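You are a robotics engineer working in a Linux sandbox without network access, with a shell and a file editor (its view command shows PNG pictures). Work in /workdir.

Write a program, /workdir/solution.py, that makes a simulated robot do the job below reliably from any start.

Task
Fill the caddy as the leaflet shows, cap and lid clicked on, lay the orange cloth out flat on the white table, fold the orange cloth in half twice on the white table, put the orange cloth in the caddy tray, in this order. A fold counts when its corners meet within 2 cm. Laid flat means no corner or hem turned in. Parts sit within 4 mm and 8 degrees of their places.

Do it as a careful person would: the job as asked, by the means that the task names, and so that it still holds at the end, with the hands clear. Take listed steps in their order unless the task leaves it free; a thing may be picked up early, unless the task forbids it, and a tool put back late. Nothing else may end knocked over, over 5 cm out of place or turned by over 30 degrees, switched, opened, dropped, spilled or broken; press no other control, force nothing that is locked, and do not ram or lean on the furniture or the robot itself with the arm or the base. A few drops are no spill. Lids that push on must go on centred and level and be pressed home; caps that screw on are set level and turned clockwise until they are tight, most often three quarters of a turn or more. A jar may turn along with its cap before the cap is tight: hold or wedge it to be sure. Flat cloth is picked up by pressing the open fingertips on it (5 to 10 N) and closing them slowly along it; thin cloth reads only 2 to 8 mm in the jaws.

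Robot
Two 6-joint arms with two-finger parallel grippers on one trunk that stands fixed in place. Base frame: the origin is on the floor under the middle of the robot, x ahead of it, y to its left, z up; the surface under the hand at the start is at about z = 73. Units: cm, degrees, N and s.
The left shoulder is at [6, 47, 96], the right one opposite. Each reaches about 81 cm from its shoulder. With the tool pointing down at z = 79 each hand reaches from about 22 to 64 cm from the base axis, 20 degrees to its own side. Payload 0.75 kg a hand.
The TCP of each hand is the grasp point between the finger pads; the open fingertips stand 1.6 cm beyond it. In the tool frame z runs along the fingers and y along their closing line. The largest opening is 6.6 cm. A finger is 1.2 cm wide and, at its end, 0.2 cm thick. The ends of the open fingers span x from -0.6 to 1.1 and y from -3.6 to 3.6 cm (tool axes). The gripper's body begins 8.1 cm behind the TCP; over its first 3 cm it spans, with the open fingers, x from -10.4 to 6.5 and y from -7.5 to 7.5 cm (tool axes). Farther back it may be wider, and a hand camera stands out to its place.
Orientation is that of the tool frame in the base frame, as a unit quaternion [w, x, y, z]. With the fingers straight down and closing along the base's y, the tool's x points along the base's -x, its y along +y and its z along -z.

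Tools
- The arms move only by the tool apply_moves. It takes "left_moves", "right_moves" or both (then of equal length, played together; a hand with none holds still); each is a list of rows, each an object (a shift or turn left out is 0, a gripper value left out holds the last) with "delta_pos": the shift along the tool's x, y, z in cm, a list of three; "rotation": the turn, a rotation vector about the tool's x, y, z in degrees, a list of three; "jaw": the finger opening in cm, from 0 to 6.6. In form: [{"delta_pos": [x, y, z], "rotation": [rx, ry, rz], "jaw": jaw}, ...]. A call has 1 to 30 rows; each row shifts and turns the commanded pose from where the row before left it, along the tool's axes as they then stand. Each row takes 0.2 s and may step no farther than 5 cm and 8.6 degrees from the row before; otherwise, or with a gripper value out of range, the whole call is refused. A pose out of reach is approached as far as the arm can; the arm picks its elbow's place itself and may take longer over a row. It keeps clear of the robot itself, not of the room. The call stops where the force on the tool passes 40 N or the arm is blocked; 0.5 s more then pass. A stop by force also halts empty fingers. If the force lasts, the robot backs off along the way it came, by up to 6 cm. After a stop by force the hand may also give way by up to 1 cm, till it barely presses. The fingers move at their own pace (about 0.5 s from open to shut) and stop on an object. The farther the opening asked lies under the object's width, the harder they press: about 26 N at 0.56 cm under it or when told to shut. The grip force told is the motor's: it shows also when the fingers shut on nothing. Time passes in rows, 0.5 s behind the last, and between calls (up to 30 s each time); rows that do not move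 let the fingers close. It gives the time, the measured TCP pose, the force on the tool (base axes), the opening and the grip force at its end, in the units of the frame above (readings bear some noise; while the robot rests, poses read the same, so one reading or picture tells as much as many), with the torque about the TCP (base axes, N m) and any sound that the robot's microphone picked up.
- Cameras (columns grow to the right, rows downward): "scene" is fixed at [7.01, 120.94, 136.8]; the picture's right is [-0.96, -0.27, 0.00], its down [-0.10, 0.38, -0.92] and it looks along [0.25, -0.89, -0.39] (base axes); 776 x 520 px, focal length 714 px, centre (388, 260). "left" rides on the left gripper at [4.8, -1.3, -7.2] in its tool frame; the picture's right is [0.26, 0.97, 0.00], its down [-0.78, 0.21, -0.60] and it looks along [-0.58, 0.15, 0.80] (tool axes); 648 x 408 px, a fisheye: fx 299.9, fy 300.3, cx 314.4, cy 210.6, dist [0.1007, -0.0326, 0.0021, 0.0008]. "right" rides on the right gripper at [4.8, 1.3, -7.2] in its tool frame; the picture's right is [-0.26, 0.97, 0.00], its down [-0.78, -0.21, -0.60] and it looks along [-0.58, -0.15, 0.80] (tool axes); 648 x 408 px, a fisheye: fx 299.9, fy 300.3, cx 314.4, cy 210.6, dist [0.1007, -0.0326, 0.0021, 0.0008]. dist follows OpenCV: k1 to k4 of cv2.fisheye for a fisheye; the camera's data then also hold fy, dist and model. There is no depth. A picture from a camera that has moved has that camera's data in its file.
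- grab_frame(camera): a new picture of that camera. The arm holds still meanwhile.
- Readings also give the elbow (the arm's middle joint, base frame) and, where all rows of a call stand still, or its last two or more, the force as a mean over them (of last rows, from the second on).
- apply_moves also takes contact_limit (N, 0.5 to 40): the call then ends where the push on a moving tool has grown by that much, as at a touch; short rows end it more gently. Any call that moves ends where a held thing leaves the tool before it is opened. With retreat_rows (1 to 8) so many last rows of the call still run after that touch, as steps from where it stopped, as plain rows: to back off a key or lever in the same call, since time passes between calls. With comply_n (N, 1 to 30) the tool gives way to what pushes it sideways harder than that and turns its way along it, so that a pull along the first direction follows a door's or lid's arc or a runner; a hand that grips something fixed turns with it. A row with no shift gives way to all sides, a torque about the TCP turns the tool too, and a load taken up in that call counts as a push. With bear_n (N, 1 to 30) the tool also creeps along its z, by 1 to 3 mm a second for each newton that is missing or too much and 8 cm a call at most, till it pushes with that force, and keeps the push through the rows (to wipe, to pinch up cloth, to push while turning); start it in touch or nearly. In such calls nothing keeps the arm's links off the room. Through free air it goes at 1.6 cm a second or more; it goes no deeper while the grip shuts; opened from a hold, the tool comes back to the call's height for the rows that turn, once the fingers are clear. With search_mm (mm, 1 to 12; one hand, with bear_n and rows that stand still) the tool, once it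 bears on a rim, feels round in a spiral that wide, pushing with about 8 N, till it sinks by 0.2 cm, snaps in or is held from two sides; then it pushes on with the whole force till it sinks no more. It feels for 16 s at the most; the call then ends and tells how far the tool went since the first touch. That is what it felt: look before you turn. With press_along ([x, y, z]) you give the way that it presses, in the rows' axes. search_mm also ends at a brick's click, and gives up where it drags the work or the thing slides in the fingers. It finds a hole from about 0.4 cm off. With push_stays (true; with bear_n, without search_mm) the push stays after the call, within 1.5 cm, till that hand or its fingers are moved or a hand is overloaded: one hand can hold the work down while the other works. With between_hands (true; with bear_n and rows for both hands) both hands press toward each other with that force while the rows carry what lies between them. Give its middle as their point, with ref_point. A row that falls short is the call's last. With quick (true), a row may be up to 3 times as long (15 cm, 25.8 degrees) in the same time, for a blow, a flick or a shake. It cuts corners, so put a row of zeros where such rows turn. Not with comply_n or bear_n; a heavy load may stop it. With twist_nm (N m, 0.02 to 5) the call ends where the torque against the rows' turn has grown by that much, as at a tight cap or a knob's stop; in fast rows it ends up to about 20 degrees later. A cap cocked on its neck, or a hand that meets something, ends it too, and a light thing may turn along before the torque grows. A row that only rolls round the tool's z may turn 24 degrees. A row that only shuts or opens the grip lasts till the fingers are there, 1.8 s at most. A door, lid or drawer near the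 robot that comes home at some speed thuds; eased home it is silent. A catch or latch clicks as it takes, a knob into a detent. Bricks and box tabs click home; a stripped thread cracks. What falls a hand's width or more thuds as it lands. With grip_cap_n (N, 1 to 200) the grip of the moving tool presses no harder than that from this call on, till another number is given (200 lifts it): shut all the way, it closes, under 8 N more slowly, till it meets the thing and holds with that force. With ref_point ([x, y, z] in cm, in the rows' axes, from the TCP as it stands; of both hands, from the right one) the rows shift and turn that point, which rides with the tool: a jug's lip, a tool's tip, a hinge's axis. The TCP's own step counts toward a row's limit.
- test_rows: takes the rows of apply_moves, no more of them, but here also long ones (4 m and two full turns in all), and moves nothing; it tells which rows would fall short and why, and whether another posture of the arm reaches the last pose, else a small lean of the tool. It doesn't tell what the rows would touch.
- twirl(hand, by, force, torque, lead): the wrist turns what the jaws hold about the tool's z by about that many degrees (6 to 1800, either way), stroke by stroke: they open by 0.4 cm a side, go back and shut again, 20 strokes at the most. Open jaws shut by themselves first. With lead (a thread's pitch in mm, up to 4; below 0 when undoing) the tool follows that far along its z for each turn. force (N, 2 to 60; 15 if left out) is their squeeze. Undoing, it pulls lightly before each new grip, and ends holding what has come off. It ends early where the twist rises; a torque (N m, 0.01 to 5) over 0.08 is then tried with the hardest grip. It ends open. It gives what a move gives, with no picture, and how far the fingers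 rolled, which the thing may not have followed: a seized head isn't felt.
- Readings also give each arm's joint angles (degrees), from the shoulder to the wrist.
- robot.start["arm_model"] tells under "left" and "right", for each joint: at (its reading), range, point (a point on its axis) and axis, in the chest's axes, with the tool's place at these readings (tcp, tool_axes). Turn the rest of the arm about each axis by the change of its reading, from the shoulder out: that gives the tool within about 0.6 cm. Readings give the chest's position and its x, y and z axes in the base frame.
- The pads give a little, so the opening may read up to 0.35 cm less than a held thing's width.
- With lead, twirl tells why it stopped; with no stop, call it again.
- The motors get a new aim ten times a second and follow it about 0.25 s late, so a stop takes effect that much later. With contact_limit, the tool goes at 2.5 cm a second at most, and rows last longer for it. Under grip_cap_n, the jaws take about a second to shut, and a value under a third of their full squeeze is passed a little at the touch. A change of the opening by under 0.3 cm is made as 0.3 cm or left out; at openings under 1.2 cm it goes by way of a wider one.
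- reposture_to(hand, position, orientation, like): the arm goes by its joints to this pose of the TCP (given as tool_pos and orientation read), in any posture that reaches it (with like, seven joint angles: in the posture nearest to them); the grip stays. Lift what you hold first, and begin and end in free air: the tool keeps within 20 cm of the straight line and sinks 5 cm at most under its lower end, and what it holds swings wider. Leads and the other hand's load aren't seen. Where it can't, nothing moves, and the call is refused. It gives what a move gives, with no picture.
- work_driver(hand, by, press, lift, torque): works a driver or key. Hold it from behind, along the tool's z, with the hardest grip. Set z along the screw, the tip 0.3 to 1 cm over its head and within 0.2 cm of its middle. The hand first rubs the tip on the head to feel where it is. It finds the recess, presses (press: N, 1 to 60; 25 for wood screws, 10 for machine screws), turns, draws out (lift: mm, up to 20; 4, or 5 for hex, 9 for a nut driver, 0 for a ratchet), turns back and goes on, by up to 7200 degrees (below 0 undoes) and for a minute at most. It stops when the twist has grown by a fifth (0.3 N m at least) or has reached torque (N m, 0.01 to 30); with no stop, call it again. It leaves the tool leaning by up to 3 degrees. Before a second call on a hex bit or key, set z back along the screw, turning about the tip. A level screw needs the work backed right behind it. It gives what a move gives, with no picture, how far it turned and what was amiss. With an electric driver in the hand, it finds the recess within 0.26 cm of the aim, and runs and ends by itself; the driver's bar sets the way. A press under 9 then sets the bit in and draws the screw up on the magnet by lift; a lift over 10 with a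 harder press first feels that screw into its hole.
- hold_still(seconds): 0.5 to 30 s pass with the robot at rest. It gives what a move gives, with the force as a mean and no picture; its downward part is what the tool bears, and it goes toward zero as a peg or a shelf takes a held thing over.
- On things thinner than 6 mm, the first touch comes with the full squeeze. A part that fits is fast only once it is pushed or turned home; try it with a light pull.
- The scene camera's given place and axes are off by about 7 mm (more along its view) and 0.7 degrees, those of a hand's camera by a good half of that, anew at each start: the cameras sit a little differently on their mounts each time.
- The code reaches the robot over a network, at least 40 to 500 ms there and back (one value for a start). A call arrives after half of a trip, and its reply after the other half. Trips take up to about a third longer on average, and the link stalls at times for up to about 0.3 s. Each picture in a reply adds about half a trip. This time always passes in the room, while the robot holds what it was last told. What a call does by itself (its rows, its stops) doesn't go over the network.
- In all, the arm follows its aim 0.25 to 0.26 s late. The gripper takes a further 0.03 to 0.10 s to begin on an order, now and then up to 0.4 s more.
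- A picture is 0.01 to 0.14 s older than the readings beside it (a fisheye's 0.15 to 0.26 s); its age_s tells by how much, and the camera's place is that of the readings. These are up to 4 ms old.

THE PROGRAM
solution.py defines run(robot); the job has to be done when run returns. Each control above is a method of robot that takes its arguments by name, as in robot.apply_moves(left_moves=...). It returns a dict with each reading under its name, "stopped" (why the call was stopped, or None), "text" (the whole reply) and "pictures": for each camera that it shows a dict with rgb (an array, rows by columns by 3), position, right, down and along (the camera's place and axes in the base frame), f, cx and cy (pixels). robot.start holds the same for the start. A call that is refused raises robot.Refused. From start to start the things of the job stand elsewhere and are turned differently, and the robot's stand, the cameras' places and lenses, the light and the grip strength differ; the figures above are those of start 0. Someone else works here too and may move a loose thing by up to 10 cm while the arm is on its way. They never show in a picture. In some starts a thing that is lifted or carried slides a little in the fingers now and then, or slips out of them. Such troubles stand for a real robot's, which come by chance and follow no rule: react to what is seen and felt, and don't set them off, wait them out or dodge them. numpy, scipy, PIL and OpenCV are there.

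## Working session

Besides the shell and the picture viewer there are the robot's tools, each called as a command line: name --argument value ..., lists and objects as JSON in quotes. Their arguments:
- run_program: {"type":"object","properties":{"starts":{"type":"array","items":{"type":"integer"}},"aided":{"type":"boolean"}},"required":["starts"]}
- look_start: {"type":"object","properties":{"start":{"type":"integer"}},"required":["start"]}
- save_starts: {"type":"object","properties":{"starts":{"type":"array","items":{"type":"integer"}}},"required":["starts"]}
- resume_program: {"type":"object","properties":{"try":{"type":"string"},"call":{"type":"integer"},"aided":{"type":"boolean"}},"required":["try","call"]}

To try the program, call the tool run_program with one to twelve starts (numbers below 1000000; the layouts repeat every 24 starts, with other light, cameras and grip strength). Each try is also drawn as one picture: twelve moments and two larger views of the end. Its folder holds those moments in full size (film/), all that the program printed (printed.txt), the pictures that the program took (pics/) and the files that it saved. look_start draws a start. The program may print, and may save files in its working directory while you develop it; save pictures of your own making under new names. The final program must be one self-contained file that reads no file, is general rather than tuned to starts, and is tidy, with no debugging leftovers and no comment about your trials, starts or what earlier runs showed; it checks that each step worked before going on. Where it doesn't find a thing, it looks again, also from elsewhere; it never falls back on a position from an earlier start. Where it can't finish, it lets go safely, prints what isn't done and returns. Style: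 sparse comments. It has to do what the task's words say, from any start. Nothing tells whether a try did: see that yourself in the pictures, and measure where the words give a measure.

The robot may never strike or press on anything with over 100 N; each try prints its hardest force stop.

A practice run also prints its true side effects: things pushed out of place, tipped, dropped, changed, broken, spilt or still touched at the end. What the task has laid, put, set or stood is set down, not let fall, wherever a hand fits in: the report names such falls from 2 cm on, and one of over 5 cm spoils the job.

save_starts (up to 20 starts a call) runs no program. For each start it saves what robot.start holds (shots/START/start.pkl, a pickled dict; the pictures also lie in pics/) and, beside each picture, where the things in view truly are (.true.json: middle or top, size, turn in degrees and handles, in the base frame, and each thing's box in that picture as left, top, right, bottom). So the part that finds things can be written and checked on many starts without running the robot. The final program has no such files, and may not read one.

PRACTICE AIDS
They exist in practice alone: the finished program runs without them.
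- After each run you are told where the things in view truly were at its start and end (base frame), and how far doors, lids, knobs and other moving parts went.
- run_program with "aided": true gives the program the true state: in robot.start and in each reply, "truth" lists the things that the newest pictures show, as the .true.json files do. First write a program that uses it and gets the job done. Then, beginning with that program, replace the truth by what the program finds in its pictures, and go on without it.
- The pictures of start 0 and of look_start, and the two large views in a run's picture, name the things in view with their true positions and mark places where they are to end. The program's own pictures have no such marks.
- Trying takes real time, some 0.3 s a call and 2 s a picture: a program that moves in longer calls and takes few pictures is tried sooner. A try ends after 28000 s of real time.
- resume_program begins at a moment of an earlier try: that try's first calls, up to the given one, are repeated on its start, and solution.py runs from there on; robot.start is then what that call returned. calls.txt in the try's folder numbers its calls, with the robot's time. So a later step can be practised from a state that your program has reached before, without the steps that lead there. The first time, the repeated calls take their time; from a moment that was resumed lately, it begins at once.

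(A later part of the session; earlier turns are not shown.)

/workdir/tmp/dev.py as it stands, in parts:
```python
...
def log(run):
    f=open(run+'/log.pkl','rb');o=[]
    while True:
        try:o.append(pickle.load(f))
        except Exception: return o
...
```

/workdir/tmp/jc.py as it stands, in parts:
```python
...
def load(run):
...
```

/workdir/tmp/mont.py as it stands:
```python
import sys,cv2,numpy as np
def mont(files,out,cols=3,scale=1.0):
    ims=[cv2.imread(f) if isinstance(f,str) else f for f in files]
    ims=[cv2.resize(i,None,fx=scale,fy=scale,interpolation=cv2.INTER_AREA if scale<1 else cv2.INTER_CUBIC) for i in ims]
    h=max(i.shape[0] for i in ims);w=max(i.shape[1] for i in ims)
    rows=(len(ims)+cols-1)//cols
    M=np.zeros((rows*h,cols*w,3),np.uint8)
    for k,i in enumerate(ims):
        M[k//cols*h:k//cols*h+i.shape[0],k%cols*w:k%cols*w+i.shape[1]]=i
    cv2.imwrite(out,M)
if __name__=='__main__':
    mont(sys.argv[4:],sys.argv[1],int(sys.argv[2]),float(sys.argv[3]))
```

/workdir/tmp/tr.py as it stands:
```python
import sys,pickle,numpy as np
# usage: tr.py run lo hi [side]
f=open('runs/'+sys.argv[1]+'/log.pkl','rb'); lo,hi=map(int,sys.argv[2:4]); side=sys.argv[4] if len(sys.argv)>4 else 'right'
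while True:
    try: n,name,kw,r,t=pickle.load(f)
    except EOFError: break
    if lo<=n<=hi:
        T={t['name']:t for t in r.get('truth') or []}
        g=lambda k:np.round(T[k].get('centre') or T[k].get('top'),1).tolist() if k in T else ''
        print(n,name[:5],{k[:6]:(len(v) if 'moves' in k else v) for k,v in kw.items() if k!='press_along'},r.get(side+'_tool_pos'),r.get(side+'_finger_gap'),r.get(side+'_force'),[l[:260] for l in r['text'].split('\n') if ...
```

```bash
cd /workdir && cat src/f_sheet.py src/g_cloth.py src/h_fold.py
```

```text
# ---------------------------------------------------------------- the cloth as seen from above

SIDE = 27.0


def across(v):
    return vec(-v[1], v[0])


def angle_between(a, b):
    return abs(wrap(heading(a) - heading(b)))


def line_through(points):
    middle = points.mean(0)
    along = np.linalg.svd(points - middle, full_matrices=False)[2][0]
    return middle, along * np.sign(along @ (points[-1] - points[0]))


class Corner:
    """A convex corner of an outline. Its sides lead ahead and back along the outline and stay straight for runs."""

    def __init__(self, outline, index):
        self.index, self.sides, self.runs, middles = index, [], [], []
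        for way in (1, -1):
            points = outline[(index + way * np.arange(len(outline) // 2)) % len(outline)]
            end = 14
            for _ in range(4):
                middle, along = line_through(points[3:min(max(end - 3, 14), 40)])
                end = 3 + int(np.argmax(np.r_[np.abs((points[3:] - middle) @ across(along)) > 0.7, True]))
            middles.append(middle)
            self.sides.append(along)
            self.runs.append(norm(points[end - 1] - points[0]))
        self.angle = angle_between(*self.sides)
        self.p = outline[index]
        meet = middles[0] + self.sides[0] * np.linalg.lstsq(np.column_stack(self.sides), middles[1] - middles[0], None)[0][0]
        self.blunt = norm(meet - self.p)
        if self.blunt < 1.2:
            self.p = meet
        self.trueness = math.exp(-((self.angle - 88) / 18) ** 2 - (self.blunt / 1.2) ** 2) * min(1, min(self.runs) / 6)


class Sheet:
    """The cloth's outline. Each later group of views overrides the earlier ones where it sees."""
    CELL, STEP, LOW = 0.2, 0.25, vec(18, -62)

    def __init__(self, *groups, level=TABLE + 0.15):
        grid = self.LOW + self.CELL * np.moveaxis(np.indices((290, 580)), 0, -1)
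        points = np.dstack([grid, np.full(grid.shape[:2], level)])
        shown = np.full(grid.shape[:2], np.nan, np.float32)
        for views in groups:
            least = np.fmin.reduce([self.cloth_in(view, points) for view in views])
            shown = np.where(np.isnan(least), shown, least)
        self.unseen = np.isnan(shown)
        labels, n = ndimage.label(cv2.morphologyEx((shown > 0.42).view(np.uint8), cv2.MORPH_OPEN, np.ones((3, 3), np.uint8)))
        sizes = np.bincount(labels.ravel(), minlength=2)[1:]
        self.found = sizes.max() * self.CELL ** 2 > 12
        self.corners, self.whole = [], False
        if not self.found:
            return
        self.mask = ndimage.binary_fill_holes(labels == 1 + sizes.argmax())
        self.mask |= (shown > 0.42) & ndimage.binary_dilation(self.mask, iterations=3)
        self.whole = not (ndimage.binary_dilation(self.mask, iterations=2) & ~self.mask & self.unseen).any()
        self.area = self.mask.sum() * self.CELL ** 2
        self.middle = grid[self.mask].mean(0)
        self.inside = np.float32(self.CELL * np.where(self.mask, ndimage.distance_transform_edt(self.mask) - 0.5,
                                                      0.5 - ndimage.distance_transform_edt(~self.mask)))
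        contours = cv2.findContours(self.mask.view(np.uint8), cv2.RETR_EXTERNAL, cv2.CHAIN_APPROX_NONE)[0]
        ring = self.LOW + self.CELL * ndimage.gaussian_filter1d(max(contours, key=len)[:, 0, ::-1] * 1.0, 1, 0, mode='wrap')
        if cv2.contourArea(np.float32(ring), True) < 0:
            ring = ring[::-1]
        ring = np.vstack([ring, ring[:1]])
        along = np.r_[0, np.cumsum(np.linalg.norm(np.diff(ring, axis=0), axis=1))]
        self.outline = np.column_stack([np.interp(np.arange(0, along[-1], self.STEP), along, c) for c in ring.T])
        ahead, back = np.roll(self.outline, -9, 0) - self.outline, self.outline - np.roll(self.outline, 9, 0)
        bend = wrap(np.degrees(np.arctan2(ahead[:, 1], ahead[:, 0]) - np.arctan2(back[:, 1], back[:, 0])))
        peaks = (bend > 28) & (bend == ndimage.maximum_filter1d(bend, 15, mode='wrap'))
        self.corners = [Corner(self.outline, k) for k in np.flatnonzero(peaks)]

    @staticmethod
    def cloth_in(view, points):
        """How orange each point looks; not a number where something dark or the picture's edge hides it."""
        hue, saturation, value = np.moveaxis(view.hsv, -1, 0)
        orange = saturation * np.clip(2 - np.abs(wrap(hue - COLOURS['orange'][0])) / 9, 0, 1)
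        dark = cv2.dilate(((value < 0.42) & (saturation < 0.3)).view(np.uint8), np.ones((5, 5), np.uint8)) > 0
        px = view.pixels(points)
        hidden = (sample(dark.view(np.uint8), px, cv2.INTER_NEAREST) > 0) | ~view.sees(px)
        return np.where(hidden, np.nan, sample(np.float32(orange), px))

    def depth(self, points):
        """How far points lie inside the outline."""
        return sample(self.inside, ((np.asarray(points) - self.LOW) / self.CELL)[..., ::-1])

    def between(self, a, b):
        """The outline from one corner ahead to another."""
        return np.roll(self.outline, -a.index, 0)[:(b.index - a.index) % len(self.outline) + 1]

    def corner_near(self, p, within):
        near = [c for c in self.corners if norm(c.p - p) < within]
        return min(near, key=lambda c: norm(c.p - p) + abs(c.angle - 88) / 30, default=None)

    def quad(self):
        """The four corners that span most of the cloth, anticlockwise, and how far the outline strays from them."""
        if len(self.corners) < 4:
            return None, 99.0
        best = max(itertools.combinations(self.corners, 4), key=lambda cs: cv2.contourArea(np.float32([c.p for c in cs])))
        stray = max(np.abs((self.between(a, b) - a.p) @ across(unit(b.p - a.p))).max()
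                    for a, b in zip(best, best[1:] + best[:1]))
        return np.array([c.p for c in best]), stray


# ---------------------------------------------------------------- laying out and folding

class Pinch:
    def __init__(self, arm, q, opening, cost):
        self.arm, self.q, self.opening, self.cost = arm, q, opening, cost
        self.spot = tip_of(q)[:2]
        self.corner = None


class ClothWork:
    OPENING, FORCE, PACE = 4.0, 7, 0.45

    def __init__(self, cell):
        self.cell, self.left, self.right = cell, cell.left, cell.right
        self.front, self.back, right_end, left_end = cell.free_table()
        self.y = float(np.clip(0, right_end + 20, max(right_end + 20, left_end - 24)))
        self.far = min(self.back - 3, 6 + math.sqrt(68 ** 2 - (35 + abs(self.y)) ** 2))
        self.views, self.held_at, self.middle = [], None, vec(self.front + 26, self.y - 5)

    def survey(self):
        for _ in range(2):
            target = at(np.clip(self.middle, (38, self.y - 4), (50, self.y + 4)), TABLE)
            self.cell.go({arm: [raised(arm.aim, max(0, 80 - arm.aim[2])),
                                arm.viewing(target, 48, -85 * arm.sign, (0, -7 * arm.sign))]
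                          for arm in self.cell.arms}, step=4.8, jaw=6.6, rest=1)
            self.views = [[self.right.look()]]
            sheet = Sheet(*self.views)
            if not sheet.whole:
                self.views.insert(0, [self.left.look()])
                sheet = Sheet(*self.views)
            if sheet.found:
                self.middle = sheet.middle
                if sheet.whole:
                    break
        if not sheet.found:
            raise Trouble('the cloth was not found')
        return sheet

    def plan_pinch(self, arm, sheet, spot, closing, opening, spin=0.0, turns=range(-90, 90, 15), others=(), margin=0.7):
        """The best pinch near a spot with both fingertips on the cloth, or None.

        closing: the heading that the fingers should close along; spin: how far the hand will be turned after.
        """
        balls = np.vstack([self.cell.obstacles(), *[hand_balls(q) for q in others]])
        middles = spot + np.moveaxis(np.mgrid[-7:7.1:0.2, -7:7.1:0.2], 0, -1).reshape(-1, 2)
        best = None
        for off in turns:
            line = toward(closing + off)
            ends = [s * (opening / 2 + 0.1) * line + t * across(line) for s in (-1, 1) for t in (-0.5, 0.5)]
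            inside = np.min([sheet.depth(middles + end) for end in ends], axis=0)
            costs = np.linalg.norm(middles - spot, axis=1) + 5 * np.maximum(margin - inside, 0) + 0.02 * abs(off)
            p = at(middles[costs.argmin()], TABLE)
            for yaw in (arm.yaw_at(p, closing + off + s) for s in (-90, 90)):
                for lean in sorted(range(-36, 37, 3), key=abs):
                    cost = costs.min() + 0.02 * abs(lean) + 0.006 * abs(yaw + spin)
                    if best and cost > best.cost or abs(yaw + spin - arm.azimuth(vec(42, self.y))) > 150:
                        break
                    q = tip_pose(p, yaw, lean * toward(yaw))
                    if arm.spare(q) > 0.8 and min(clearance(raised(q, z), opening, balls) for z in (0, 4)) > 0.8:
                        best = Pinch(arm, q, opening, cost)
                        break
        return best

    def hover(self, pinches):
        ways = {}
        for pinch in pinches:
            over = pinch.arm.eased(raised(pinch.q, 10))
            ways[pinch.arm] = [raised(over, np.clip(pinch.arm.aim[2] - over[2], 0, 7)), over]
        self.cell.go(ways, step=4.8, jaw=6.6, rest=1)

    def settings(self, plan, attempt):
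        return plan.opening + 0.5 * attempt, self.FORCE + 1.5 * attempt, self.PACE

    def pinch(self, plan, spot, margin=0.7):
        """Looks closely from above the planned pinch, then presses and closes. Gives the pinch that holds, or None."""
        arm = plan.arm
        for attempt in range(3):
            sheet = Sheet(*self.views, [arm.look()])
            opening, force, pace = self.settings(plan, attempt)
            corner = sheet.corner_near(spot, 3.0)
            spot = corner.p if corner else spot
            pinch = sheet.found and self.plan_pinch(arm, sheet, spot, plan.q[3] + 90, opening, -plan.q[3], (0, -15, 15),
                                                    margin=margin + 0.2 * attempt)
            if not pinch:
                return None
            q = pinch.q - np.r_[0.2 * toward(arm.azimuth(pinch.q)), 0, 0, 0, 0]
            arm.go(raised(q, 5), raised(q, 0.6), jaw=opening)
            arm.press(force, rest=4, jaws=np.r_[np.linspace(opening, 0, int(opening / pace) + 1)[1:], 0, 0])
            self.note_pinch(pinch, sheet, attempt)
            if 0.08 < arm.gap < 1.4:
                pinch.spot, pinch.corner = arm.tip[:2], spot
                return pinch
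            arm.go(raised(pinch.q, 3), jaw=2.0)
            self.hover([pinch])
        return None

    def note_pinch(self, *a):
        pass

    def release(self, pinches):
        self.cell.play({p.arm: [{'jaw': float(j), 'delta_pos': [0, 0, -0.002]} for j in np.linspace(0.8, p.opening + 0.5, 3)]
                        + p.arm.rows([raised(p.arm.aim, z) for z in (0, 1.5, 3.5, 7)]) for p in pinches})

    def plan_pair(self, sheet, a, b):
        """Pinches at two spots, the left hand's first, and the turn that sets them side by side."""
        a, b = (a, b) if a[1] > b[1] else (b, a)
        spin = wrap(90 - heading(a - b))
        first = self.plan_pinch(self.left, sheet, a, heading(a - b), self.OPENING, spin)
        second = first and self.plan_pinch(self.right, sheet, b, heading(a - b), self.OPENING, spin, others=[first.q])
        if second and norm(first.spot - second.spot) > 8 and max(first.cost, second.cost) < 8:
            return (first, second), (a, b), spin
        return None

    def choices(self, sheet, again):
        """Pairs of spots to lift the cloth by, the likeliest first. again: the edge held last is to be preferred."""
        pairs = []
        for a, b in itertools.permutations(sheet.corners, 2):
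            length, line = norm(b.p - a.p), unit(b.p - a.p)
            edge = sheet.between(a, b)
            stray = np.abs((edge - a.p) @ across(line)).max()
            if self.held_at is not None and 13 < length < SIDE + 2.5 and stray < 2.5 and len(edge) * sheet.STEP < 1.3 * length:
                was_held = max(abs(a.p[0] - self.held_at), abs(b.p[0] - self.held_at)) < 7
                if sheet.area < 0.7 * SIDE ** 2:
                    score = length / SIDE + 0.3 * (a.trueness + b.trueness) - 0.12 * stray - was_held + 0.2 * abs(line[1])
                else:
                    score = (0.25 * min(length - 25.5, 0) + 0.3 * (a.trueness + b.trueness) - 0.1 * stray
                             + 0.2 * abs(line[1]) + 0.3 * was_held * (1 if again else -1) + 2)
                pairs.append((1 + score, a.p, b.p))
            elif length > 12 and a.index < b.index:
                spots = [c.p + np.clip(max(c.runs) - 3, 0, 4) * c.sides[int(np.argmax(c.runs))] for c in (a, b)]
                sharp = sum(np.clip((130 - c.angle) / 40, 0, 1) - 0.3 * min(c.blunt, 2) for c in (a, b))
                pairs.append((length / 40 + 0.2 * sharp + 0.2 * abs(line[1]), *spots))
        return [pair[1:] for pair in sorted(pairs, key=lambda pair: -pair[0])]

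    def side_by_side(self, yaws, x, span, z):
        """Poses of both hands, leaned apart as far as they need to be."""
        for lean in range(0, 40, 4):
            poses = {arm: arm.tip_at(vec(x, self.y + arm.sign * span / 2, TABLE + z), yaw, (0, -arm.sign * lean))
                     for arm, yaw in yaws.items()}
            if clearance(poses[self.left], 0.2, hand_balls(poses[self.right])) > 2.5:
                break
        return poses

    def carry(self, yaws, span, way, **options):
        poses = [self.side_by_side(yaws, x, span, z) for x, z in way]
        return self.cell.go({arm: [p[arm] for p in poses] for arm in yaws}, **options)

    def holding(self):
        return min(self.left.gap, self.right.gap) > 0.08

    WIPE = False

    def spread(self, sheet, plans, spots, spin):
        """Lifts the cloth by two spots, draws it taut and trails it onto the table."""
        self.hover(plans)
        pinches = []
        for plan, spot in zip(plans, spots):
            pinches.append(self.pinch(plan, spot))
            if not pinches[-1]:
                return self.release([p for p in pinches if p] or plans)
        a, b = (p.spot for p in pinches)
        yaws = {p.arm: p.q[3] + spin for p in pinches}
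        span = norm(a - b) - 1.5
        near = self.front + 3
        # A nearly flat cloth is turned over, so that what was tucked under it trails behind and falls open.
        outward = ((sheet.middle - (a + b) / 2) @ across(unit(a - b)) > 2.5) != (sheet.area > 0.7 * SIDE ** 2)
        wipe = self.WIPE and sheet.area > 0.45 * SIDE ** 2
        outward |= wipe
        start, end = (self.front - 1, min(self.far - 1.5, self.front + 31)) if outward else (self.far, near)
        aloft = max(start, self.front + 6)
        high = self.side_by_side(yaws, aloft, span, 30)
        self.cell.go({arm: [raised(arm.aim, 8), (raised(arm.aim, 30) + q) / 2, q] for arm, q in high.items()})
        while span < 37 and self.holding():
            wanted = span + 2.5
            self.carry(yaws, wanted, [(aloft, 30)])
            span = min(wanted, norm(self.left.tip - self.right.tip) + 0.5)
            self.note_stretch(wanted, span)
            if wanted - span > 0.7:
                span -= 1.2
                break
        self.note_hang()
        hang = np.interp(span, (25, 33), (25.5, 19))
        arch = ((0, 1.1), (0.04, 0.92), (0.23, 0.88), (0.44, 0.76), (0.64, 0.59), (0.8, 0.39), (0.92, 0.2), (0.98, 0.06), (1, 0.015))
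        way = [(start + share * (end - start), hang * z) for share, z in arch]
        if wipe and self.holding():
            self.carry(yaws, span, [(self.front - 3.5, 30), (self.front - 3.5, 30), (self.front - 3.5, 17)], step=2.5)
            self.note_hang()
            way = [(self.front + 15, 16)] + way[4:]
        if self.holding() and self.carry(yaws, span, way, step=3) is None:
            self.held_at = end
            self.middle = vec(end - np.sign(end - start) * hang / 2, self.y)
        else:
            self.carry(yaws, span, [(self.front + 17, 2)])
            self.held_at, self.middle = None, vec(self.front + 17, self.y)
        self.release(pinches)

    def note_stretch(self, *a):
        pass

    def note_hang(self, *a):
        pass

    def shake_out(self, sheet):
        """Lifts the cloth by one corner and trails it across the middle of the table."""
        plans = [(self.plan_pinch(arm, sheet, c.p, heading(sum(c.sides)) + 90, self.OPENING), c)
                 for c in sheet.corners for arm in self.cell.arms]
        plans = [(plan, c) for plan, c in plans if plan]
        if not plans:
            raise Trouble('the cloth is out of reach')
        plan, corner = min(plans, key=lambda pc: pc[0].cost + pc[1].angle / 30)
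        arm = plan.arm
        self.hover([plan])
        pinch = self.pinch(plan, corner.p)
        if pinch:
            way = [arm.tip_at(vec(self.front + x, self.y + arm.sign * y, TABLE + z)) for x, y, z in
                   ((19, -8, 38), (19, -6, 31), (17, 8, 17), (15, 16, 4), (14.5, 17, 0.4))]
            self.cell.park(*[other for other in self.cell.arms if other is not arm])
            arm.go(raised(arm.aim, 8), raised(arm.aim, 22), *way)
            self.release([pinch])
            self.middle = vec(self.front + 17, self.y)
        self.held_at = None

    def is_flat(self, sheet):
        corners, stray = sheet.quad()
        if stray > 2.0 or sheet.area < 0.9 * SIDE ** 2:
            return False
        sides = np.linalg.norm(corners - np.roll(corners, 1, 0), axis=1)
        return sides.min() > SIDE - 2.5 and np.linalg.norm(corners[:2] - corners[2:], axis=1).min() > 1.414 * SIDE - 3

    def lay_flat(self):
        areas, again = [], True
        for _ in range(14):
            sheet = self.survey()
            if self.is_flat(sheet):
                return sheet
            areas.append(sheet.area)
            plan = next(filter(None, (self.plan_pair(sheet, a, b) for a, b in self.choices(sheet, again)[:8])), None)
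            stuck = len(areas) > 2 and max(areas[-2:]) < min(areas[-3] + 40, 0.6 * SIDE ** 2)
            if plan and not stuck:
                self.spread(sheet, *plan)
                again = not again or sheet.area < 0.7 * SIDE ** 2
            else:
                self.shake_out(sheet)
                areas = []
        raise Trouble('the cloth would not lie flat')


class Hem:
    """A hand at an edge of the cloth. inward leads into the cloth; along leads from a corner along the edge."""

    def __init__(self, arm, corner, inward, along, inset, yaw, pitch=0):
        self.arm, self.corner, self.inward, self.along, self.inset = arm, corner, inward, along, inset
        self.yaw, self.pitch = arm.yaw_at(corner, yaw), pitch
        self.depth, self.level, self.held = 0.0, 0.0, inward

    def pose(self, p, z, lean, inward=None):
        """Leaned so that the fingers point into the cloth, and pitched as far as the reach asks for."""
        inward = self.inward if inward is None else inward
        yaw = self.yaw + wrap(heading(inward) - heading(self.inward))
        poses = [tip_pose(at(p, TABLE + z), yaw, lean * inward + pitch * toward(yaw)) for pitch in range(self.pitch, 40, 2)]
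        return next((q for q in poses if self.arm.spare(q) > 0.7), max(poses, key=self.arm.spare))


class Folding(ClothWork):
    LEAN, OUTSIDE = 25, 0.7

    @staticmethod
    def edge_of(sheet, p, inward):
        """Where a line through p enters the cloth."""
        steps = np.arange(-4, 4, 0.05)[:, None]
        inside = np.max([sheet.depth(p + steps * inward + t * across(inward)) for t in (-0.6, 0, 0.6)], 0) > 0
        return p + inward * steps[inside.argmax()] if inside.any() and not inside[0] else p

    def shut(self, arm, force):
        for _ in range(3):
            if not arm.press(force, jaws=np.r_[np.linspace(arm.gap, 0, int(arm.gap / self.PACE) + 2)[1:], 0, 0]):
                break

    def over(self, hems, opening):
        ways = {}
        for hem in hems:
            q = hem.pose(hem.corner + hem.inset * hem.along + hem.inward, 6, 2)
            ways[hem.arm] = [hem.arm.eased(raised(q, np.clip(hem.arm.aim[2] - q[2], 0, 10))), q]
        self.cell.go(ways, step=4.8, jaw=opening, rest=1)

    def take_hem(self, hem, opening, least, thickness):
        """One finger pins the cloth while the other, on the table, pushes the hem up between them."""
        arm = hem.arm
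        for roll in (2, 0, 4):
            sheet = Sheet(*self.views, [arm.look()], level=TABLE + thickness)
            seen = sheet.corner_near(hem.corner, 3.5)
            hem.corner = seen.p if seen else hem.corner
            edge = self.edge_of(sheet, hem.corner + hem.inset * hem.along, hem.inward)
            lag = np.r_[(arm.aim - arm.now)[:2], 0, 0, 0, 0]
            arm.go(hem.pose(edge + (opening / 2 - self.OUTSIDE) * hem.inward, 0.7, roll) + 0.5 * lag, jaw=opening)
            arm.press(14, rest=4)
            hem.level = arm.tip[2] - TABLE - thickness
            seen = Sheet([arm.look()], level=arm.tip[2]).corner_near(hem.corner, 2.0)
            hem.corner = seen.p if seen else hem.corner
            pinned = arm.tip[:2] + opening / 2 * hem.inward - hem.corner
            hem.depth, inset = pinned @ hem.inward, pinned @ hem.along
            self.shut(arm, 14)
            self.note_hem(hem, roll, inset, seen)
            if least < arm.gap < 0.75:
                hem.inset = inset
                return True
            arm.go(raised(arm.aim, 1.5), jaw=1.5)
            self.over([hem], opening)
        return False

    def note_hem(self, *a):
        pass

    def note_step(self, *a):
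        pass

    def let_go(self, hems):
        """Opens a little and draws the fingers back along themselves."""
        self.cell.go({hem.arm: [hem.arm.aim] for hem in hems}, jaw=1.6, rest=1)
        self.cell.go({hem.arm: [hem.arm.aim - np.r_[back * hem.arm.R[:, 2] + at(out * hem.held, 0), 0, 0, 0]
                                for back, out in ((1, 0.8), (3, 1.6), (8, 1.6))] for hem in hems}, step=1.5)

    def land(self, hems, corners, inward):
        """Lowers the held flap so that its corners come onto those below. inward leads from these to the fold."""
        def poses(share, height, lags=None):
            ways = {}
            for k, (hem, corner) in enumerate(zip(hems, corners)):
                flap = SIDE / 2 - hem.depth
                p = corner + hem.inset * hem.along + (hem.depth + share * flap) * inward + (lags[k] if lags else 0)
                lean = min(self.LEAN * (1 - share ** 2), 4 * (p[0] - 27.5) if inward[0] > 0.5 else 90)
                ways[hem.arm] = [hem.pose(p, hem.level + max(height * flap, 1.3), lean * np.sign(inward @ hem.inward))]
            return ways

        for share, height in ((0.68, 0.78), (0.38, 0.52)):
            self.cell.go(poses(share, height), step=2.5, rest=1)
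            for k, hem in enumerate(hems):
                seen = Sheet([hem.arm.look()], level=TABLE + hem.level + 0.2).corner_near(corners[k], 3 + 3 * share)
                corners[k] = seen.p if seen and abs(seen.angle - 90) < 35 else corners[k]
                self.note_step('land %.2f %s seen %s' % (share, hem.arm.side[0], seen and (seen.p.round(1), round(seen.angle))))
        near = poses(0.08, 0.25)
        self.cell.go(near, step=2, rest=1)
        self.note_step('near')
        self.cell.go(poses(0, 0, [0.7 * arm.miss(way[0])[:2] for arm, way in near.items()]), step=2, rest=1)
        self.note_step('down', [(c + h.inset * h.along + h.depth * inward).round(1) for h, c in zip(hems, corners)])
        for hem in hems:
            hem.held = inward
        self.let_go(hems)
        self.note_step('off')

    def first_fold(self, sheet):
        """Lifts the cloth by its near edge, lays half of it down and lowers the rest onto that."""
        corners = sheet.quad()[0]
        order = corners[np.argsort(corners[:, 0])]
        near = order[:2][np.argsort(-order[:2, 1])]
        line = unit(near[0] - near[1])
        hems = [Hem(arm, corner, -across(line), -arm.sign * line, 1.6, heading(-arm.sign * line), 14)
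                for arm, corner in zip(self.cell.arms, near)]
        self.over(hems, 3.2)
        if not all(self.take_hem(hem, 3.2, 0.05, 0.1) for hem in hems):
            return self.let_go(hems)
        depth = np.mean([hem.depth for hem in hems])
        free, flap, ahead = SIDE - depth, SIDE / 2 - depth, vec(1, 0)
        self.cell.go({hem.arm: [hem.pose(hem.arm.tip[:2] + s * hem.inward, z, lean) for s, z, lean in ((1.5, 5, 15), (4, 15, self.LEAN))]
                      for hem in hems}, step=3)
        self.note_step('lifted')
        for hem in hems:
            hem.yaw += wrap(-heading(hem.inward))
            hem.inward, hem.along = ahead, vec(0, -hem.arm.sign)
        corners = [vec(max(31.5, self.front + 2.5), 6.5 + hem.arm.sign * (SIDE / 2 - 0.15)) for hem in hems]
        for way in (((4, free + 4), (-3, free + 4), (-2.5, free - 1)), ((2, free - 3.5), (7.5, free - 6.5), (12.5, flap + 3), (13.5, flap))):
            self.cell.go({hem.arm: [hem.pose(corner + hem.inset * hem.along + s * ahead, z, 15 * (s < 10)) for s, z in way]
                          for hem, corner in zip(hems, corners)}, step=2.5)
            self.note_step('hang')
        self.land(hems, corners, ahead)
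        self.middle = np.mean(corners, 0) + SIDE / 4 * ahead

    @staticmethod
    def box_of(sheet):
        """Near right, near left, far right and far left corner of a folded cloth."""
        corners = cv2.boxPoints(cv2.minAreaRect(np.float32(sheet.outline))).astype(float)
        order = corners[np.argsort(corners[:, 0])]
        return [p for pair in (order[:2], order[2:]) for p in pair[np.argsort(pair[:, 1])]]

    def second_fold(self, sheet):
        """Turns the right end over onto the left one, like a page."""
        source, target, far, _ = self.box_of(sheet)
        way = unit(target - source)
        hem = Hem(self.left, source, way, -across(way), 5.5, heading(way) - 90)
        self.cell.park(self.right)
        self.over([hem], 3.8)
        if not self.take_hem(hem, 3.8, 0.15, 0.2):
            return self.let_go([hem])
        flap, start = SIDE / 2 - hem.depth, self.left.tip[:2]
        for share, height in ((0.15, 0.45), (0.5, 0.85), (0.85, 1.0)):
            self.left.go(hem.pose(start + share * flap * way, 1.5 + height * flap, 0), step=2.5)
            self.note_step('page')
        seen = Sheet([self.left.look()], level=TABLE + hem.level + 0.2).corner_near(target, 5)
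        corners = [seen.p if seen else target]
        self.land([hem], corners, -way)
        self.middle = corners[0] + SIDE / 4 * (hem.along - way)

    def stow(self, sheet):
        """Takes the last fold and trails the cloth over the tray's wall."""
        corner, loose, _, _ = self.box_of(sheet)
        way, arm, caddy = unit(loose - corner), self.right, self.cell.caddy
        hem = Hem(arm, corner, way, -across(way), 6, heading(way) - 90)
        self.cell.park(self.left)
        self.over([hem], 4.2)
        if not self.take_hem(hem, 4.2, 0.2, 0.4):
            return self.let_go([hem])
        inward, x = toward(caddy.yaw + 90), hem.inset - SIDE / 4
        arm.go(hem.pose(arm.tip[:2] - 1.5 * way, 5, 15), step=2)
        self.note_step('stow up')
        hem.pitch = 10
        for y, z in ((14, 9), (5, 9), (0, 8), (hem.depth - 5, 5), (hem.depth - SIDE / 4 - 0.5, 2.2)):
            arm.go(hem.pose(caddy.world([x, y, 0]), hem.level + z, self.LEAN, inward), step=2.5)
            self.note_step('stow')
        self.let_go([hem])
        self.note_step('off')
```

```bash
cd /workdir && cat tmp/mn.py | head -40; ls runs/030_start8/pics | tr '\n' ' '; ls runs/030_start21/pics | tail -12| tr '\n' ' '; grep -v creep runs/030_start21/notes.txt | head -70 | cut -c1-170
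```

```text
import sys; sys.path.insert(0,'/workdir/tmp')
import cv2,numpy as np,glob,re,os
from mont import mont
# usage: mn.py cols scale crop|- run:call,call ...   (pictures by call number)
cols,sc,crop=int(sys.argv[1]),float(sys.argv[2]),sys.argv[3]; ims=[]
for a in sys.argv[4:]:
    run,ns=a.split(':'); d='runs/'+run
    calls=[int(l.split(':')[0].split()[-1]) if ':' in l.split()[0] else int(l.split()[0].rstrip('.:')) for l in open(d+'/calls.txt') if 'grab_frame' in l]
    files=sorted([f for f in glob.glob(d+'/pics/*.png') if not os.path.basename(f).startswith('000')],key=lambda f:int(os.path.basename(f).split('_')[0]))
    calls=calls[len(calls)-len(files):]
    for n in ns.split(','):
        if '-' in n: lo,hi=map(int,n.split('-')); ks=[k for k,c in enumerate(calls) if lo<=c<=hi]
        else: ks=[int(np.argmin([abs(c-int(n)) for c in calls]))]
        for k in ks:
            im=cv2.imread(files[k])
            if 'scene' in files[k]: im=cv2.resize(im[100:406,150:636],(648,408))
            if crop!='-':
                x0,y0,x1,y1=map(int,crop.split(',')); im=im[y0:y1,x0:x1]
            im=np.ascontiguousarray(np.clip((im/255.)**0.8*270,0,255).astype(np.uint8)); cv2.putText(im,run.split('start')[-1]+':'+str(calls[k]),(5,20),0,.7,(0,255,0),2); ims.append(im)
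mont(ims,'tmp/m.png',cols,sc)
000_left.json 000_left.png 000_right.json 000_right.png 000_scene.json 000_scene.png 002_right.json 002_right.png 006_right.json 006_right.png 009_right.json 009_right.png 013_left.json 013_left.png 017_right.json 017_right.png 022_right.json 022_right.png 024_right.json 024_right.png 030_right.json 030_right.png 033_right.json 033_right.png 046_right.json 046_right.png 050_right.json 050_right.png 057_right.json 057_right.png 060_right.json 060_right.png 081_right.json 081_right.png 085_right.json 085_right.png 091_right.json 091_right.png 095_right.json 095_right.png 106_right.json 106_right.png 110_right.json 110_right.png 116_right.json 116_right.png 118_right.json 118_right.png 129_right.json 129_right.png 134_right.json 134_right.png 138_right.json 138_right.png 142_right.json 142_right.png 155_right.json 155_right.png 157_right.json 157_right.png 159_right.json 159_right.png 161_right.json 161_right.png 163_right.json 163_right.png 166_right.json 166_right.png caddy [ 51.34 -30.01] 1.88 0.89 [ 0.  -0.   0.1 -1.3 -0.2  3.1  0.6 -0.1  0.4 -2.9 -3.2  4.4] 0.33
13   pick right tin [ 36. -41.  77. -49.   5.  -6.] seen [-0.19  0.38  0.12]
     close 0.67 [0.05 0.03 0.06] miss [-0.1  -0.21 -0.23]
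     close 0.68 [-0.01 -0.03  0.05] miss [-0.07  0.02 -0.03]
     gap 4.22 [ 0.69 -0.    3.56] [-0.14 -0.   -0.99]
  bring tin yaw 26.3 pitch 8.27
     in hand 0.81 [ 0.1  -0.03 -0.09] [-1.   0.1  0.2]
22     caddy 0.85 196 [ 50.96 -30.37  73.37] [ 0.51 -0.25  1.97] off [0.12 0.64 4.4 ] [1.6 0.9]
     in hand 0.81 [ 0.02 -0.01 -0.02] [-0.3  0.1  0. ]
24     caddy 0.83 148 [ 50.94 -30.39  73.3 ] [ 0.47 -0.19  2.07] off [ 0.07 -0.07  2.47] [0.3 0.3]
27      poised [0.04 0.01 1.41] [-0.3 -0.6] 4.22 [-0.  0. -3.] []
28      lowered [ 0.09 -0.    1.15] [-0.4 -0.4] 4.22 [-10.  -1.  13.] []
29 STOP stopped in row 4 (right hand): it sank and bears again, or is held from two sides; the com
29      searched [-0.23 -0.12  0.52] [-0.3 -0.5] 4.22 [-1. -1.  4.] ['-0.28, -0.11, -0.65]']
33   pick right lid [ 44. -12.  75.  43.   6.   5.] seen [-0.    0.35  0.35]
     close 0.99 [0.03 0.01 0.15] miss [-0.03 -0.07 -0.15]
     gap 4.68 [0.5  0.   2.11] [-0.14 -0.   -0.99]
  bring lid yaw -33.98 pitch 8.24
     in hand 0.76 [ 0.07 -0.    0.34] [ 0.1  0.  -0. ]
41     caddy 0.93 116 [ 50.95 -30.34  73.49] [ 0.09 -0.15  1.85] off [-0.13  0.26  3.94] [-0.3 -0. ]
     in hand 0.85 [-0. -0.  0.] [ 0.2 -0.1 -0. ]
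44     caddy 0.66 91 [ 51.08 -30.07  73.17] [ 1.33 -0.24  1.05] off [-0.34  0.15  1.98] [0.9 1.1]
45      poised [-0.03 -0.01  1.32] [-0.1 -1.3] 4.64 [-4. -1.  5.] []
46      lowered [ 0.5  -0.07  0.92] [-1.5 -1.5] 4.68 [-0.  0. 10.] []
47 STOP stopped in row 4 (right hand): it sank and bears again, or is held from two sides; the com
47      searched [ 0.39 -0.11  0.11] [-0.4 -1.2] 4.68 [1. 1. 4.] ['-0.08, -0.04, -0.75]']
48      pushed [ 0.36 -0.14 -0.31] [-0.3 -1.1] 4.68 [-11.   0.  12.] ['heard: snap']
49 STOP stopped in row 2 (right hand): the force on the tool changed by as much as was asked; the 
53   pick right brush [ 34. -27.  80.  36.   7.   5.] seen [-0.22  0.2   0.01]
     close 0.83 [-0.26 -0.05  0.36] miss [-0.45 -0.06  0.01]
     close 0.79 [-0.02 -0.01  0.17] miss [-0.12 -0.1   0.08]
     gap 1.2 [ 1.16 -0.    6.07] [-0.15  0.   -0.99]
  bring brush yaw 46.56 pitch 8.47
     in hand 1.00 [-0.14  0.05 -0.56] [ 4.1  1.5 -0.4]
63     caddy 0.91 216 [ 51.2  -30.35  73.53] [-0.12 -0.15  1.89] off [-0.15 -0.29  7.16] [-4.  -1.8]
     in hand 0.94 [ 0.08  0.05 -0.01] [-0.7 -0.5  0. ]
66     caddy 0.86 161 [ 51.37 -30.19  73.59] [-0.01 -0.16  1.75] off [-0.24 -0.08  3.53] [0.8 0.4]
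69      poised [-0.03  0.07  3.41] [ 0.1 -0.1] 1.18 [ 7.  1. -1.] []
70      lowered [0.16 0.18 2.67] [-0.9 -0.4] 1.18 [5. 2. 3.] []
71 STOP stopped in row 4 (right hand): it sank and bears again, or is held from two sides; the com
71      searched [-0.2  -0.12  0.67] [-3.3 -1.5] 1.18 [-2. -0.  4.] ['-0.61, -0.48, -1.91]']
72      seated [-0.14 -0.09  0.67] [-3.8 -1.6] 1.18 [-9. -3. 10.] []
76   pick right spray [34. -1. 79. 59.  7. 12.] seen [ 1.55  1.17 -0.  ]
     close 0.78 [-0.18 -0.15  0.67] miss [-0.2   0.02  0.62]
     gap 3.08 [1.36 0.   5.92] [-0.24 -0.   -0.97]
  bring spray yaw -23.03 pitch 13.77
     in hand 1.00 [-0.    0.01 -0.01] [ 0.2  0.3 -0.1]
85     caddy 0.82 155 [ 51.41 -30.27  73.46] [-0.43 -0.3   1.59] off [0.1  0.25 7.47] [-0.7 -0. ]
     in hand 0.97 [-0.01 -0.01 -0.03] [ 0.2  0.1 -0. ]
88     caddy 0.74 151 [ 51.4  -30.32  73.47] [-0.76 -0.18  1.61] off [-0.04 -0.06  4.17] [-0.2 -0.2]
91      poised [ 0.11 -0.01  3.45] [-0.4  0.6] 3.08 [10.  4. -2.] []
92      lowered [0.42 0.06 3.15] [-1.2  0.5] 3.08 [-1.  0. 12.] []
94 STOP stopped in row 2 (right hand): the force on the tool changed by as much as was asked; the 
94      searched [0.46 0.03 3.01] [-1.8  0.6] 3.06 [-2. -0.  3.] []
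     in hand 0.97 [-0.04 -0.01 -0.03] [ 0.1  0.  -0. ]
98     caddy 0.60 130 [ 51.53 -30.31  73.14] [ 0.03 -0.41  1.63] off [0.02 0.11 4.51] [-0.1  0.8]
100      poised [ 0.08 -0.    3.5 ] [-0.2 -0.4] 3.04 [-8. -3. -1.] []
101      lowered [0.54 0.04 3.21] [-1.9 -0.2] 3.06 [ 2.  0. 14.] []
103 STOP stopped in row 2 (right hand): the force on the tool changed by as much as was asked; the 
103      searched [0.34 0.08 3.08] [-2.  0.] 3.06 [-1. -1.  3.] []
     in hand 0.94 [-0.14 -0.03  0.07] [ 0.9  0.2 -0.2]
106     caddy 0.76 158 [ 51.49 -30.19  73.39] [-0.75 -0.59  1.39] off [ 0.2  -0.31  3.76] [-0.6 -0.3]
109      poised [-0.05  0.22  3.41] [-0.9  0.5] 3.06 [ 9.  5. -2.] []
110      lowered [0.05 0.11 2.7 ] [-0.9  0.5] 3.06 [-3.  1.  9.] []
111 STOP stopped in row 4 (right hand): it sank and bears again, or is held from two sides; the com
111      searched [ 0.25  0.08 -0.11] [-3.  -0.5] 3.06 [-2. -1.  3.] ['[0.02, -0.15, -2.79]']
115   pick right cap [ 33. -13.  76.  22.  13.   5.] seen [0.43 0.42 0.25]
     close 0.85 [-0.06  0.02  0.23] miss [-0.17  0.16  0.28]
     gap 2.84 [ 0.77 -0.    2.58] [-0.25 -0.   -0.97]
  bring cap yaw 51.9 pitch 14.52
```

```bash
cd /workdir && python3 tmp/mn.py 3 0.75 - 030_start8:63,66,72,75,84,93 030_start21:123,124,126,128 030_start36:65,68,71 030_start4:22,24 && python3 tmp/tr.py 030_start8 70 84 right 2>&1 | cut -c1-200 | head -30
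```

```text
70 apply {'right_': 6} [31.01, -26.59, 83.7] 1.15 [-0.8, 0.2, -3.1] []
71 apply {'right_': 9} [57.84, -30.09, 86.54] 1.15 [-5.2, -2.0, 0.7] []
72 grab_ {'camera': 'right'} None None None []
73 apply {'right_': 5} [58.05, -29.32, 83.18] 1.15 [-8.4, -2.9, 1.3] []
74 apply {'right_': 4} [58.62, -29.41, 83.18] 1.15 [-5.5, 0.0, -0.3] []
75 grab_ {'camera': 'right'} None None None []
76 apply {'right_': 5} [58.83, -29.39, 83.14] 1.15 [0.5, 1.1, 8.6] []
77 apply {'right_': 4} [58.85, -29.3, 83.11] 1.15 [-0.3, 1.1, 10.3] []
78 apply {'right_': 4} [58.69, -29.4, 83.08] 1.15 [2.0, 1.7, 13.0] []
79 apply {'right_': 9} [58.67, -29.55, 81.24] 1.19 [0.1, 0.5, 15.1] []
80 apply {'right_': 7} [58.81, -29.48, 80.21] 1.15 [-2.2, -1.4, 22.6] []
81 apply {'right_': 3} [58.95, -29.49, 79.87] 3.18 [1.4, 0.5, 17.0] []
82 apply {'right_': 8} [58.09, -29.74, 87.17] 3.18 [0.3, -0.6, -2.3] []
83 apply {'right_': 9} [34.76, -16.47, 87.74] 5.67 [2.3, 2.2, -1.1] []
84 grab_ {'camera': 'right'} None None None []
```

View /workdir/tmp/m.png

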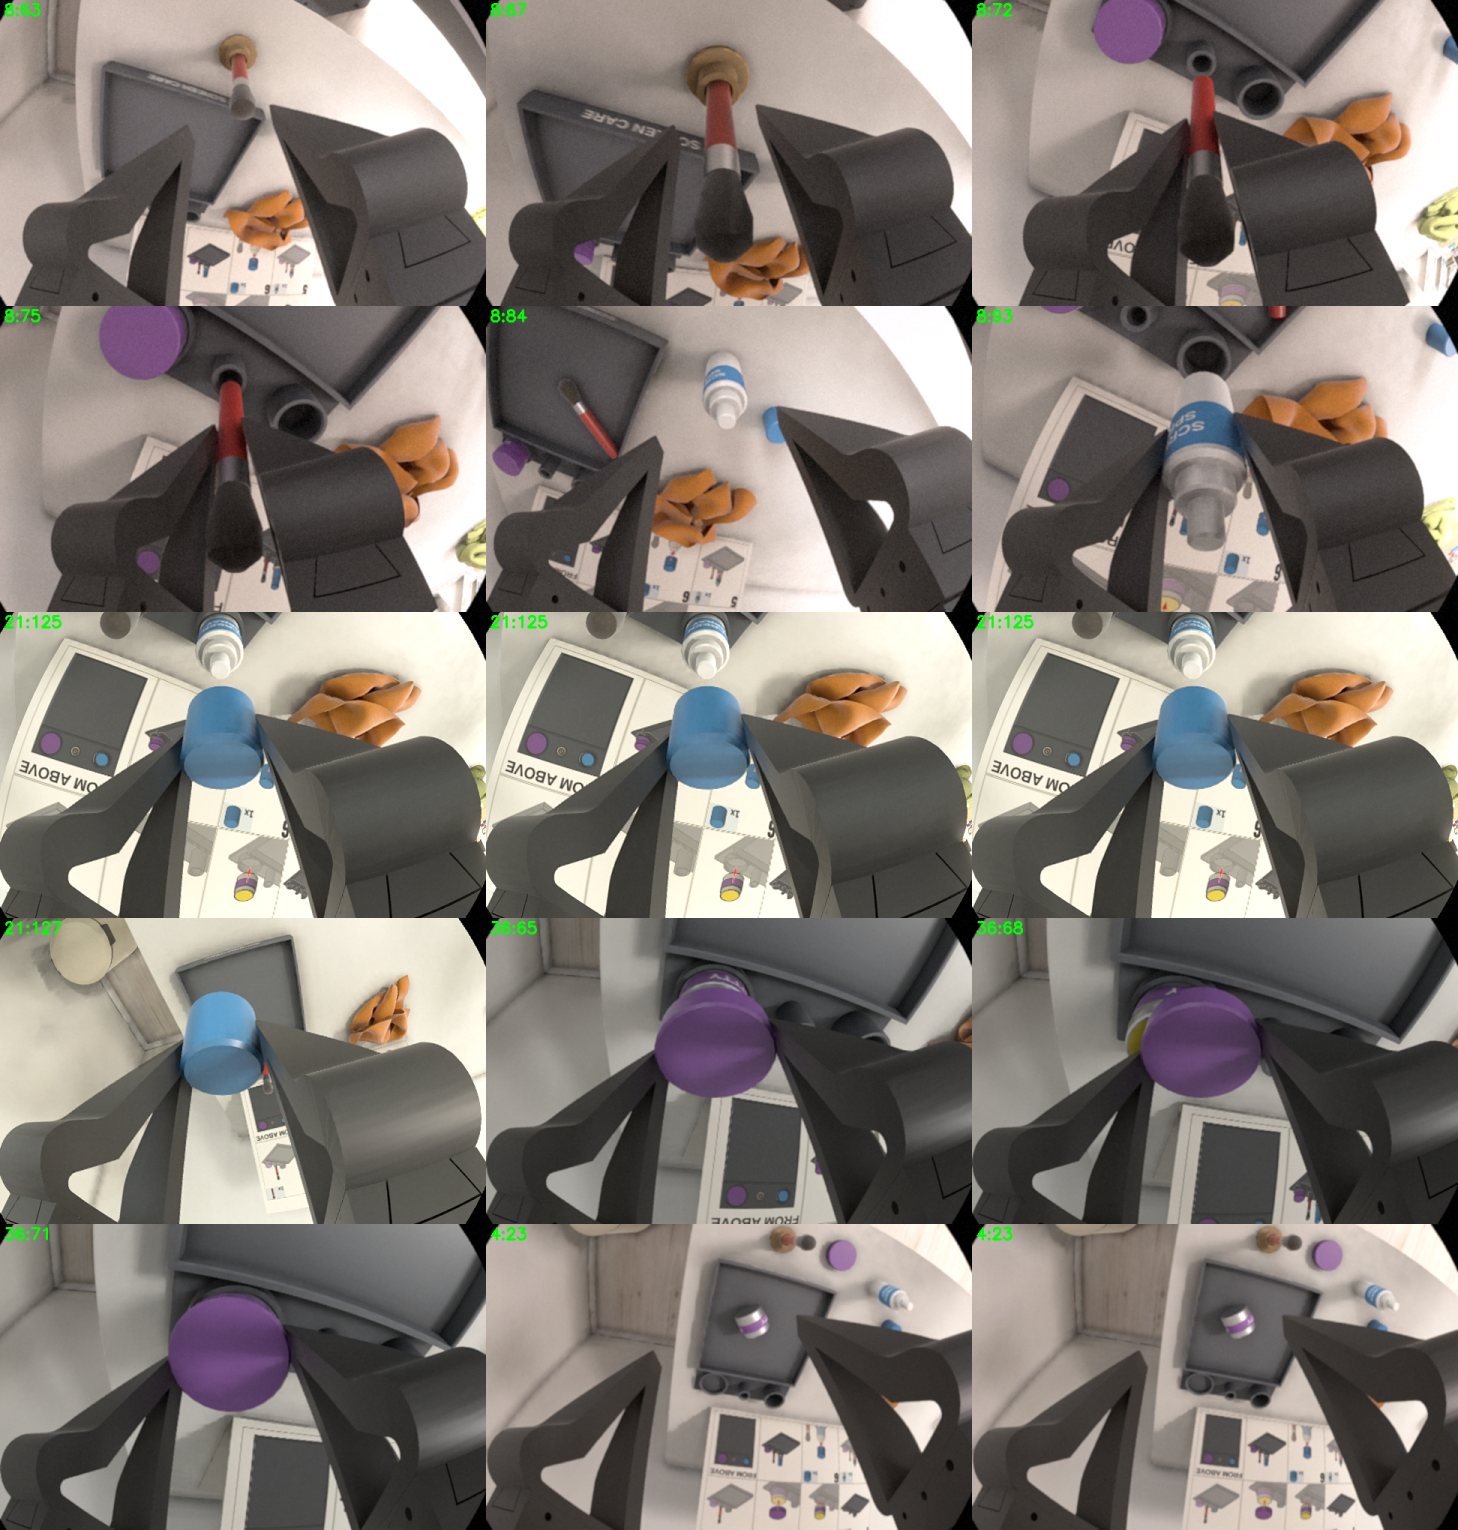

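```bash
cd /workdir && cat tmp/jc.py | head -50; cat tmp/tr.py; python3 - <<'E'
import pickle
f=open('runs/030_start8/log.pkl','rb')
while True:
    try: n,name,kw,r,t=pickle.load(f)
    except EOFError: break
    if n in (63,69,70,72,75,76,78,79,80,81,82):
        for x in r.get('truth') or []:
            if 'brush' in x['name'] and 'stand' not in x['name']: print(n,{k:v for k,v in x.items() if k not in('box',)})
E
```

```text
from dev import *
def note(*a): pass
NAMES=dict(tin='putty tin',lid='putty lid',brush='dust brush',spray='screen spray',cap='spray cap')
def load(run):
    class R0: pass
    L=log(run); rb=R0(); rb.start=L[0][3]; rig=Rig(rb); out=[]; T={}
    for e in L:
        for t in e[3].get('truth') or []: T.setdefault(t['name'],t)
    for n,cam,p,r,tt in shots(run):
        if cam=='scene': continue
        arm=getattr(rig,cam); arm.read(r); v=arm.placed(View(p)); v.n=n; v.T=tt; v.gap=arm.gap; out.append(v)
    return rig,out,T
def adjust(rig, caddy, views, sv=(0.1,0.15), sa=(0.25,2)):
    roots, rows = np.vstack([np.sqrt(v.grey) for v in views]), views[0].grey.shape[0]
    usual = [np.linalg.inv(arm.levers(arm.shoulder + vec(42, 0, -8), attitude(0))) for arm in rig.arms]
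    def place(x):
        caddy.origin, caddy.R = at(x, TABLE), turn([0, 0, x[2]])
        errors = x[3:].reshape(-1, 6)
        for arm, to_joints, error in zip(rig.arms, usual, errors):
            arm.offsets = to_joints @ error
        for view, error in zip(views, errors[2:]):
            view.arm.reckon(view, error)
    def edges(x):
        place(x)
        seen = [caddy.edges_seen(v) for v in views]
        def image(x):
            place(x)
            return np.concatenate([v.pixels(caddy.world(caddy.pairs[keep])) + (0, k * rows) for k, (v, (keep, _)) in enumerate(zip(views, seen))])
        return np.concatenate([s for _, s in seen]), image
    x = np.r_[caddy.origin[:2], caddy.yaw, np.zeros(12), np.ravel([v.arm.error_in(v) for v in views])]
    mean = np.r_[x[:3], np.zeros(len(x) - 3)]
    spread = np.r_[9, 9, 20, ([sa[0]] * 3 + [sa[1]] * 3) * 2, ([sv[0]] * 3 + [sv[1]] * 3) * len(views)]
    x, share, count = fit_edges(roots, edges, x, (mean, spread), (3, 5, 4, 3, 2, 2), 0.15)
    place(x)
    return x, share
if __name__=='__main__':
  import time
  for s in map(int,sys.argv[1:]):
    rig,V,T=load(f'runs/025_start{s}'); t0=time.time()
    Rv=[v for v in V if v.arm.side=='right']; Lv=[v for v in V if v.arm.side=='left']
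    used=[]; cad=None
    for v in Rv[:4]+Lv[1:2]:
        c=cad or Caddy.guess(v)
        v.arm.reckon(v); sh,cn=c.locate(v,3 if v.arm.side=='right' else 1,3.5,8)
        if sh>0.65 and cn>80: cad=c; used.append(v); x,share=adjust(rig,cad,used)
    tr=T['caddy tray']
    print(s,len(used),'share %.2f'%share,'caddy err',x[:2]-tr['top'][:2],'%.1f'%x[2],'arms',x[3:15].round(1),'dev',np.abs(x[15:].reshape(-1,2,3)).max((0,2)),'%.0fs'%(time.time()-t0))
    P=make_parts(); errs={'left':[],'right':[]}
    for v in V:
        if v.arm.side not in [u.arm.side for u in used]: continue
import sys,pickle,numpy as np
# usage: tr.py run lo hi [side]
f=open('runs/'+sys.argv[1]+'/log.pkl','rb'); lo,hi=map(int,sys.argv[2:4]); side=sys.argv[4] if len(sys.argv)>4 else 'right'
while True:
    try: n,name,kw,r,t=pickle.load(f)
    except EOFError: break
    if lo<=n<=hi:
        T={t['name']:t for t in r.get('truth') or []}
        g=lambda k:np.round(T[k].get('centre') or T[k].get('top'),1).tolist() if k in T else ''
        print(n,name[:5],{k[:6]:(len(v) if 'moves' in k else v) for k,v in kw.items() if k!='press_along'},r.get(side+'_tool_pos'),r.get(side+'_finger_gap'),r.get(side+'_force'),[l[:260] for l in r['text'].split('\n') if l.startswith(('heard','stopped')) or 'reach' in l],*[g(k) for k in sys.argv[5:]])
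63 {'name': 'dust brush', 'centre': [31.0, -26.5, 79.1], 'size': [1.8, 1.8, 11.0], 'yaw': -110.0, 'tilt': 0, 'foot_top_z': [73.6, 84.6]}
69 {'name': 'dust brush', 'centre': [31.0, -26.5, 79.1], 'size': [1.8, 1.8, 11.0], 'yaw': -110.0, 'tilt': 0, 'foot_top_z': [73.6, 84.6]}
70 {'name': 'dust brush', 'centre': [31.2, -26.5, 82.7], 'size': [1.8, 1.8, 11.0], 'yaw': -110.0, 'tilt': 0, 'foot_top_z': [77.2, 88.2]}
72 {'name': 'dust brush', 'centre': [58.0, -29.9, 85.5], 'size': [1.8, 1.8, 11.0], 'yaw': -100.0, 'tilt': 1, 'foot_top_z': [80.0, 91.0]}
75 {'name': 'dust brush', 'centre': [58.7, -29.3, 82.1], 'size': [1.8, 1.8, 11.0], 'yaw': -100.0, 'tilt': 4, 'foot_top_z': [76.6, 87.7]}
76 {'name': 'dust brush', 'centre': [58.9, -29.3, 82.1], 'size': [1.8, 1.8, 11.0], 'yaw': -101.0, 'tilt': 5, 'foot_top_z': [76.5, 87.7]}
78 {'name': 'dust brush', 'centre': [58.7, -29.3, 82.1], 'size': [1.8, 1.8, 11.0], 'yaw': -101.0, 'tilt': 3, 'foot_top_z': [76.5, 87.7]}
79 {'name': 'dust brush', 'centre': [58.6, -29.5, 82.1], 'size': [1.8, 1.8, 11.0], 'yaw': -102.0, 'tilt': 1, 'foot_top_z': [76.6, 87.6]}
80 {'name': 'dust brush', 'centre': [58.7, -29.5, 82.1], 'size': [1.8, 1.8, 11.0], 'yaw': -102.0, 'tilt': 1, 'foot_top_z': [76.6, 87.6]}
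81 {'name': 'dust brush', 'centre': [58.6, -29.6, 82.1], 'size': [1.8, 1.8, 11.0], 'yaw': -102.0, 'tilt': 1, 'foot_top_z': [76.6, 87.6]}
82 {'name': 'dust brush', 'centre': [49.3, -26.5, 74.5], 'size': [1.8, 1.8, 11.0], 'yaw': -38.0, 'tilt': 90, 'foot_top_z': [73.4, 75.5]}
```

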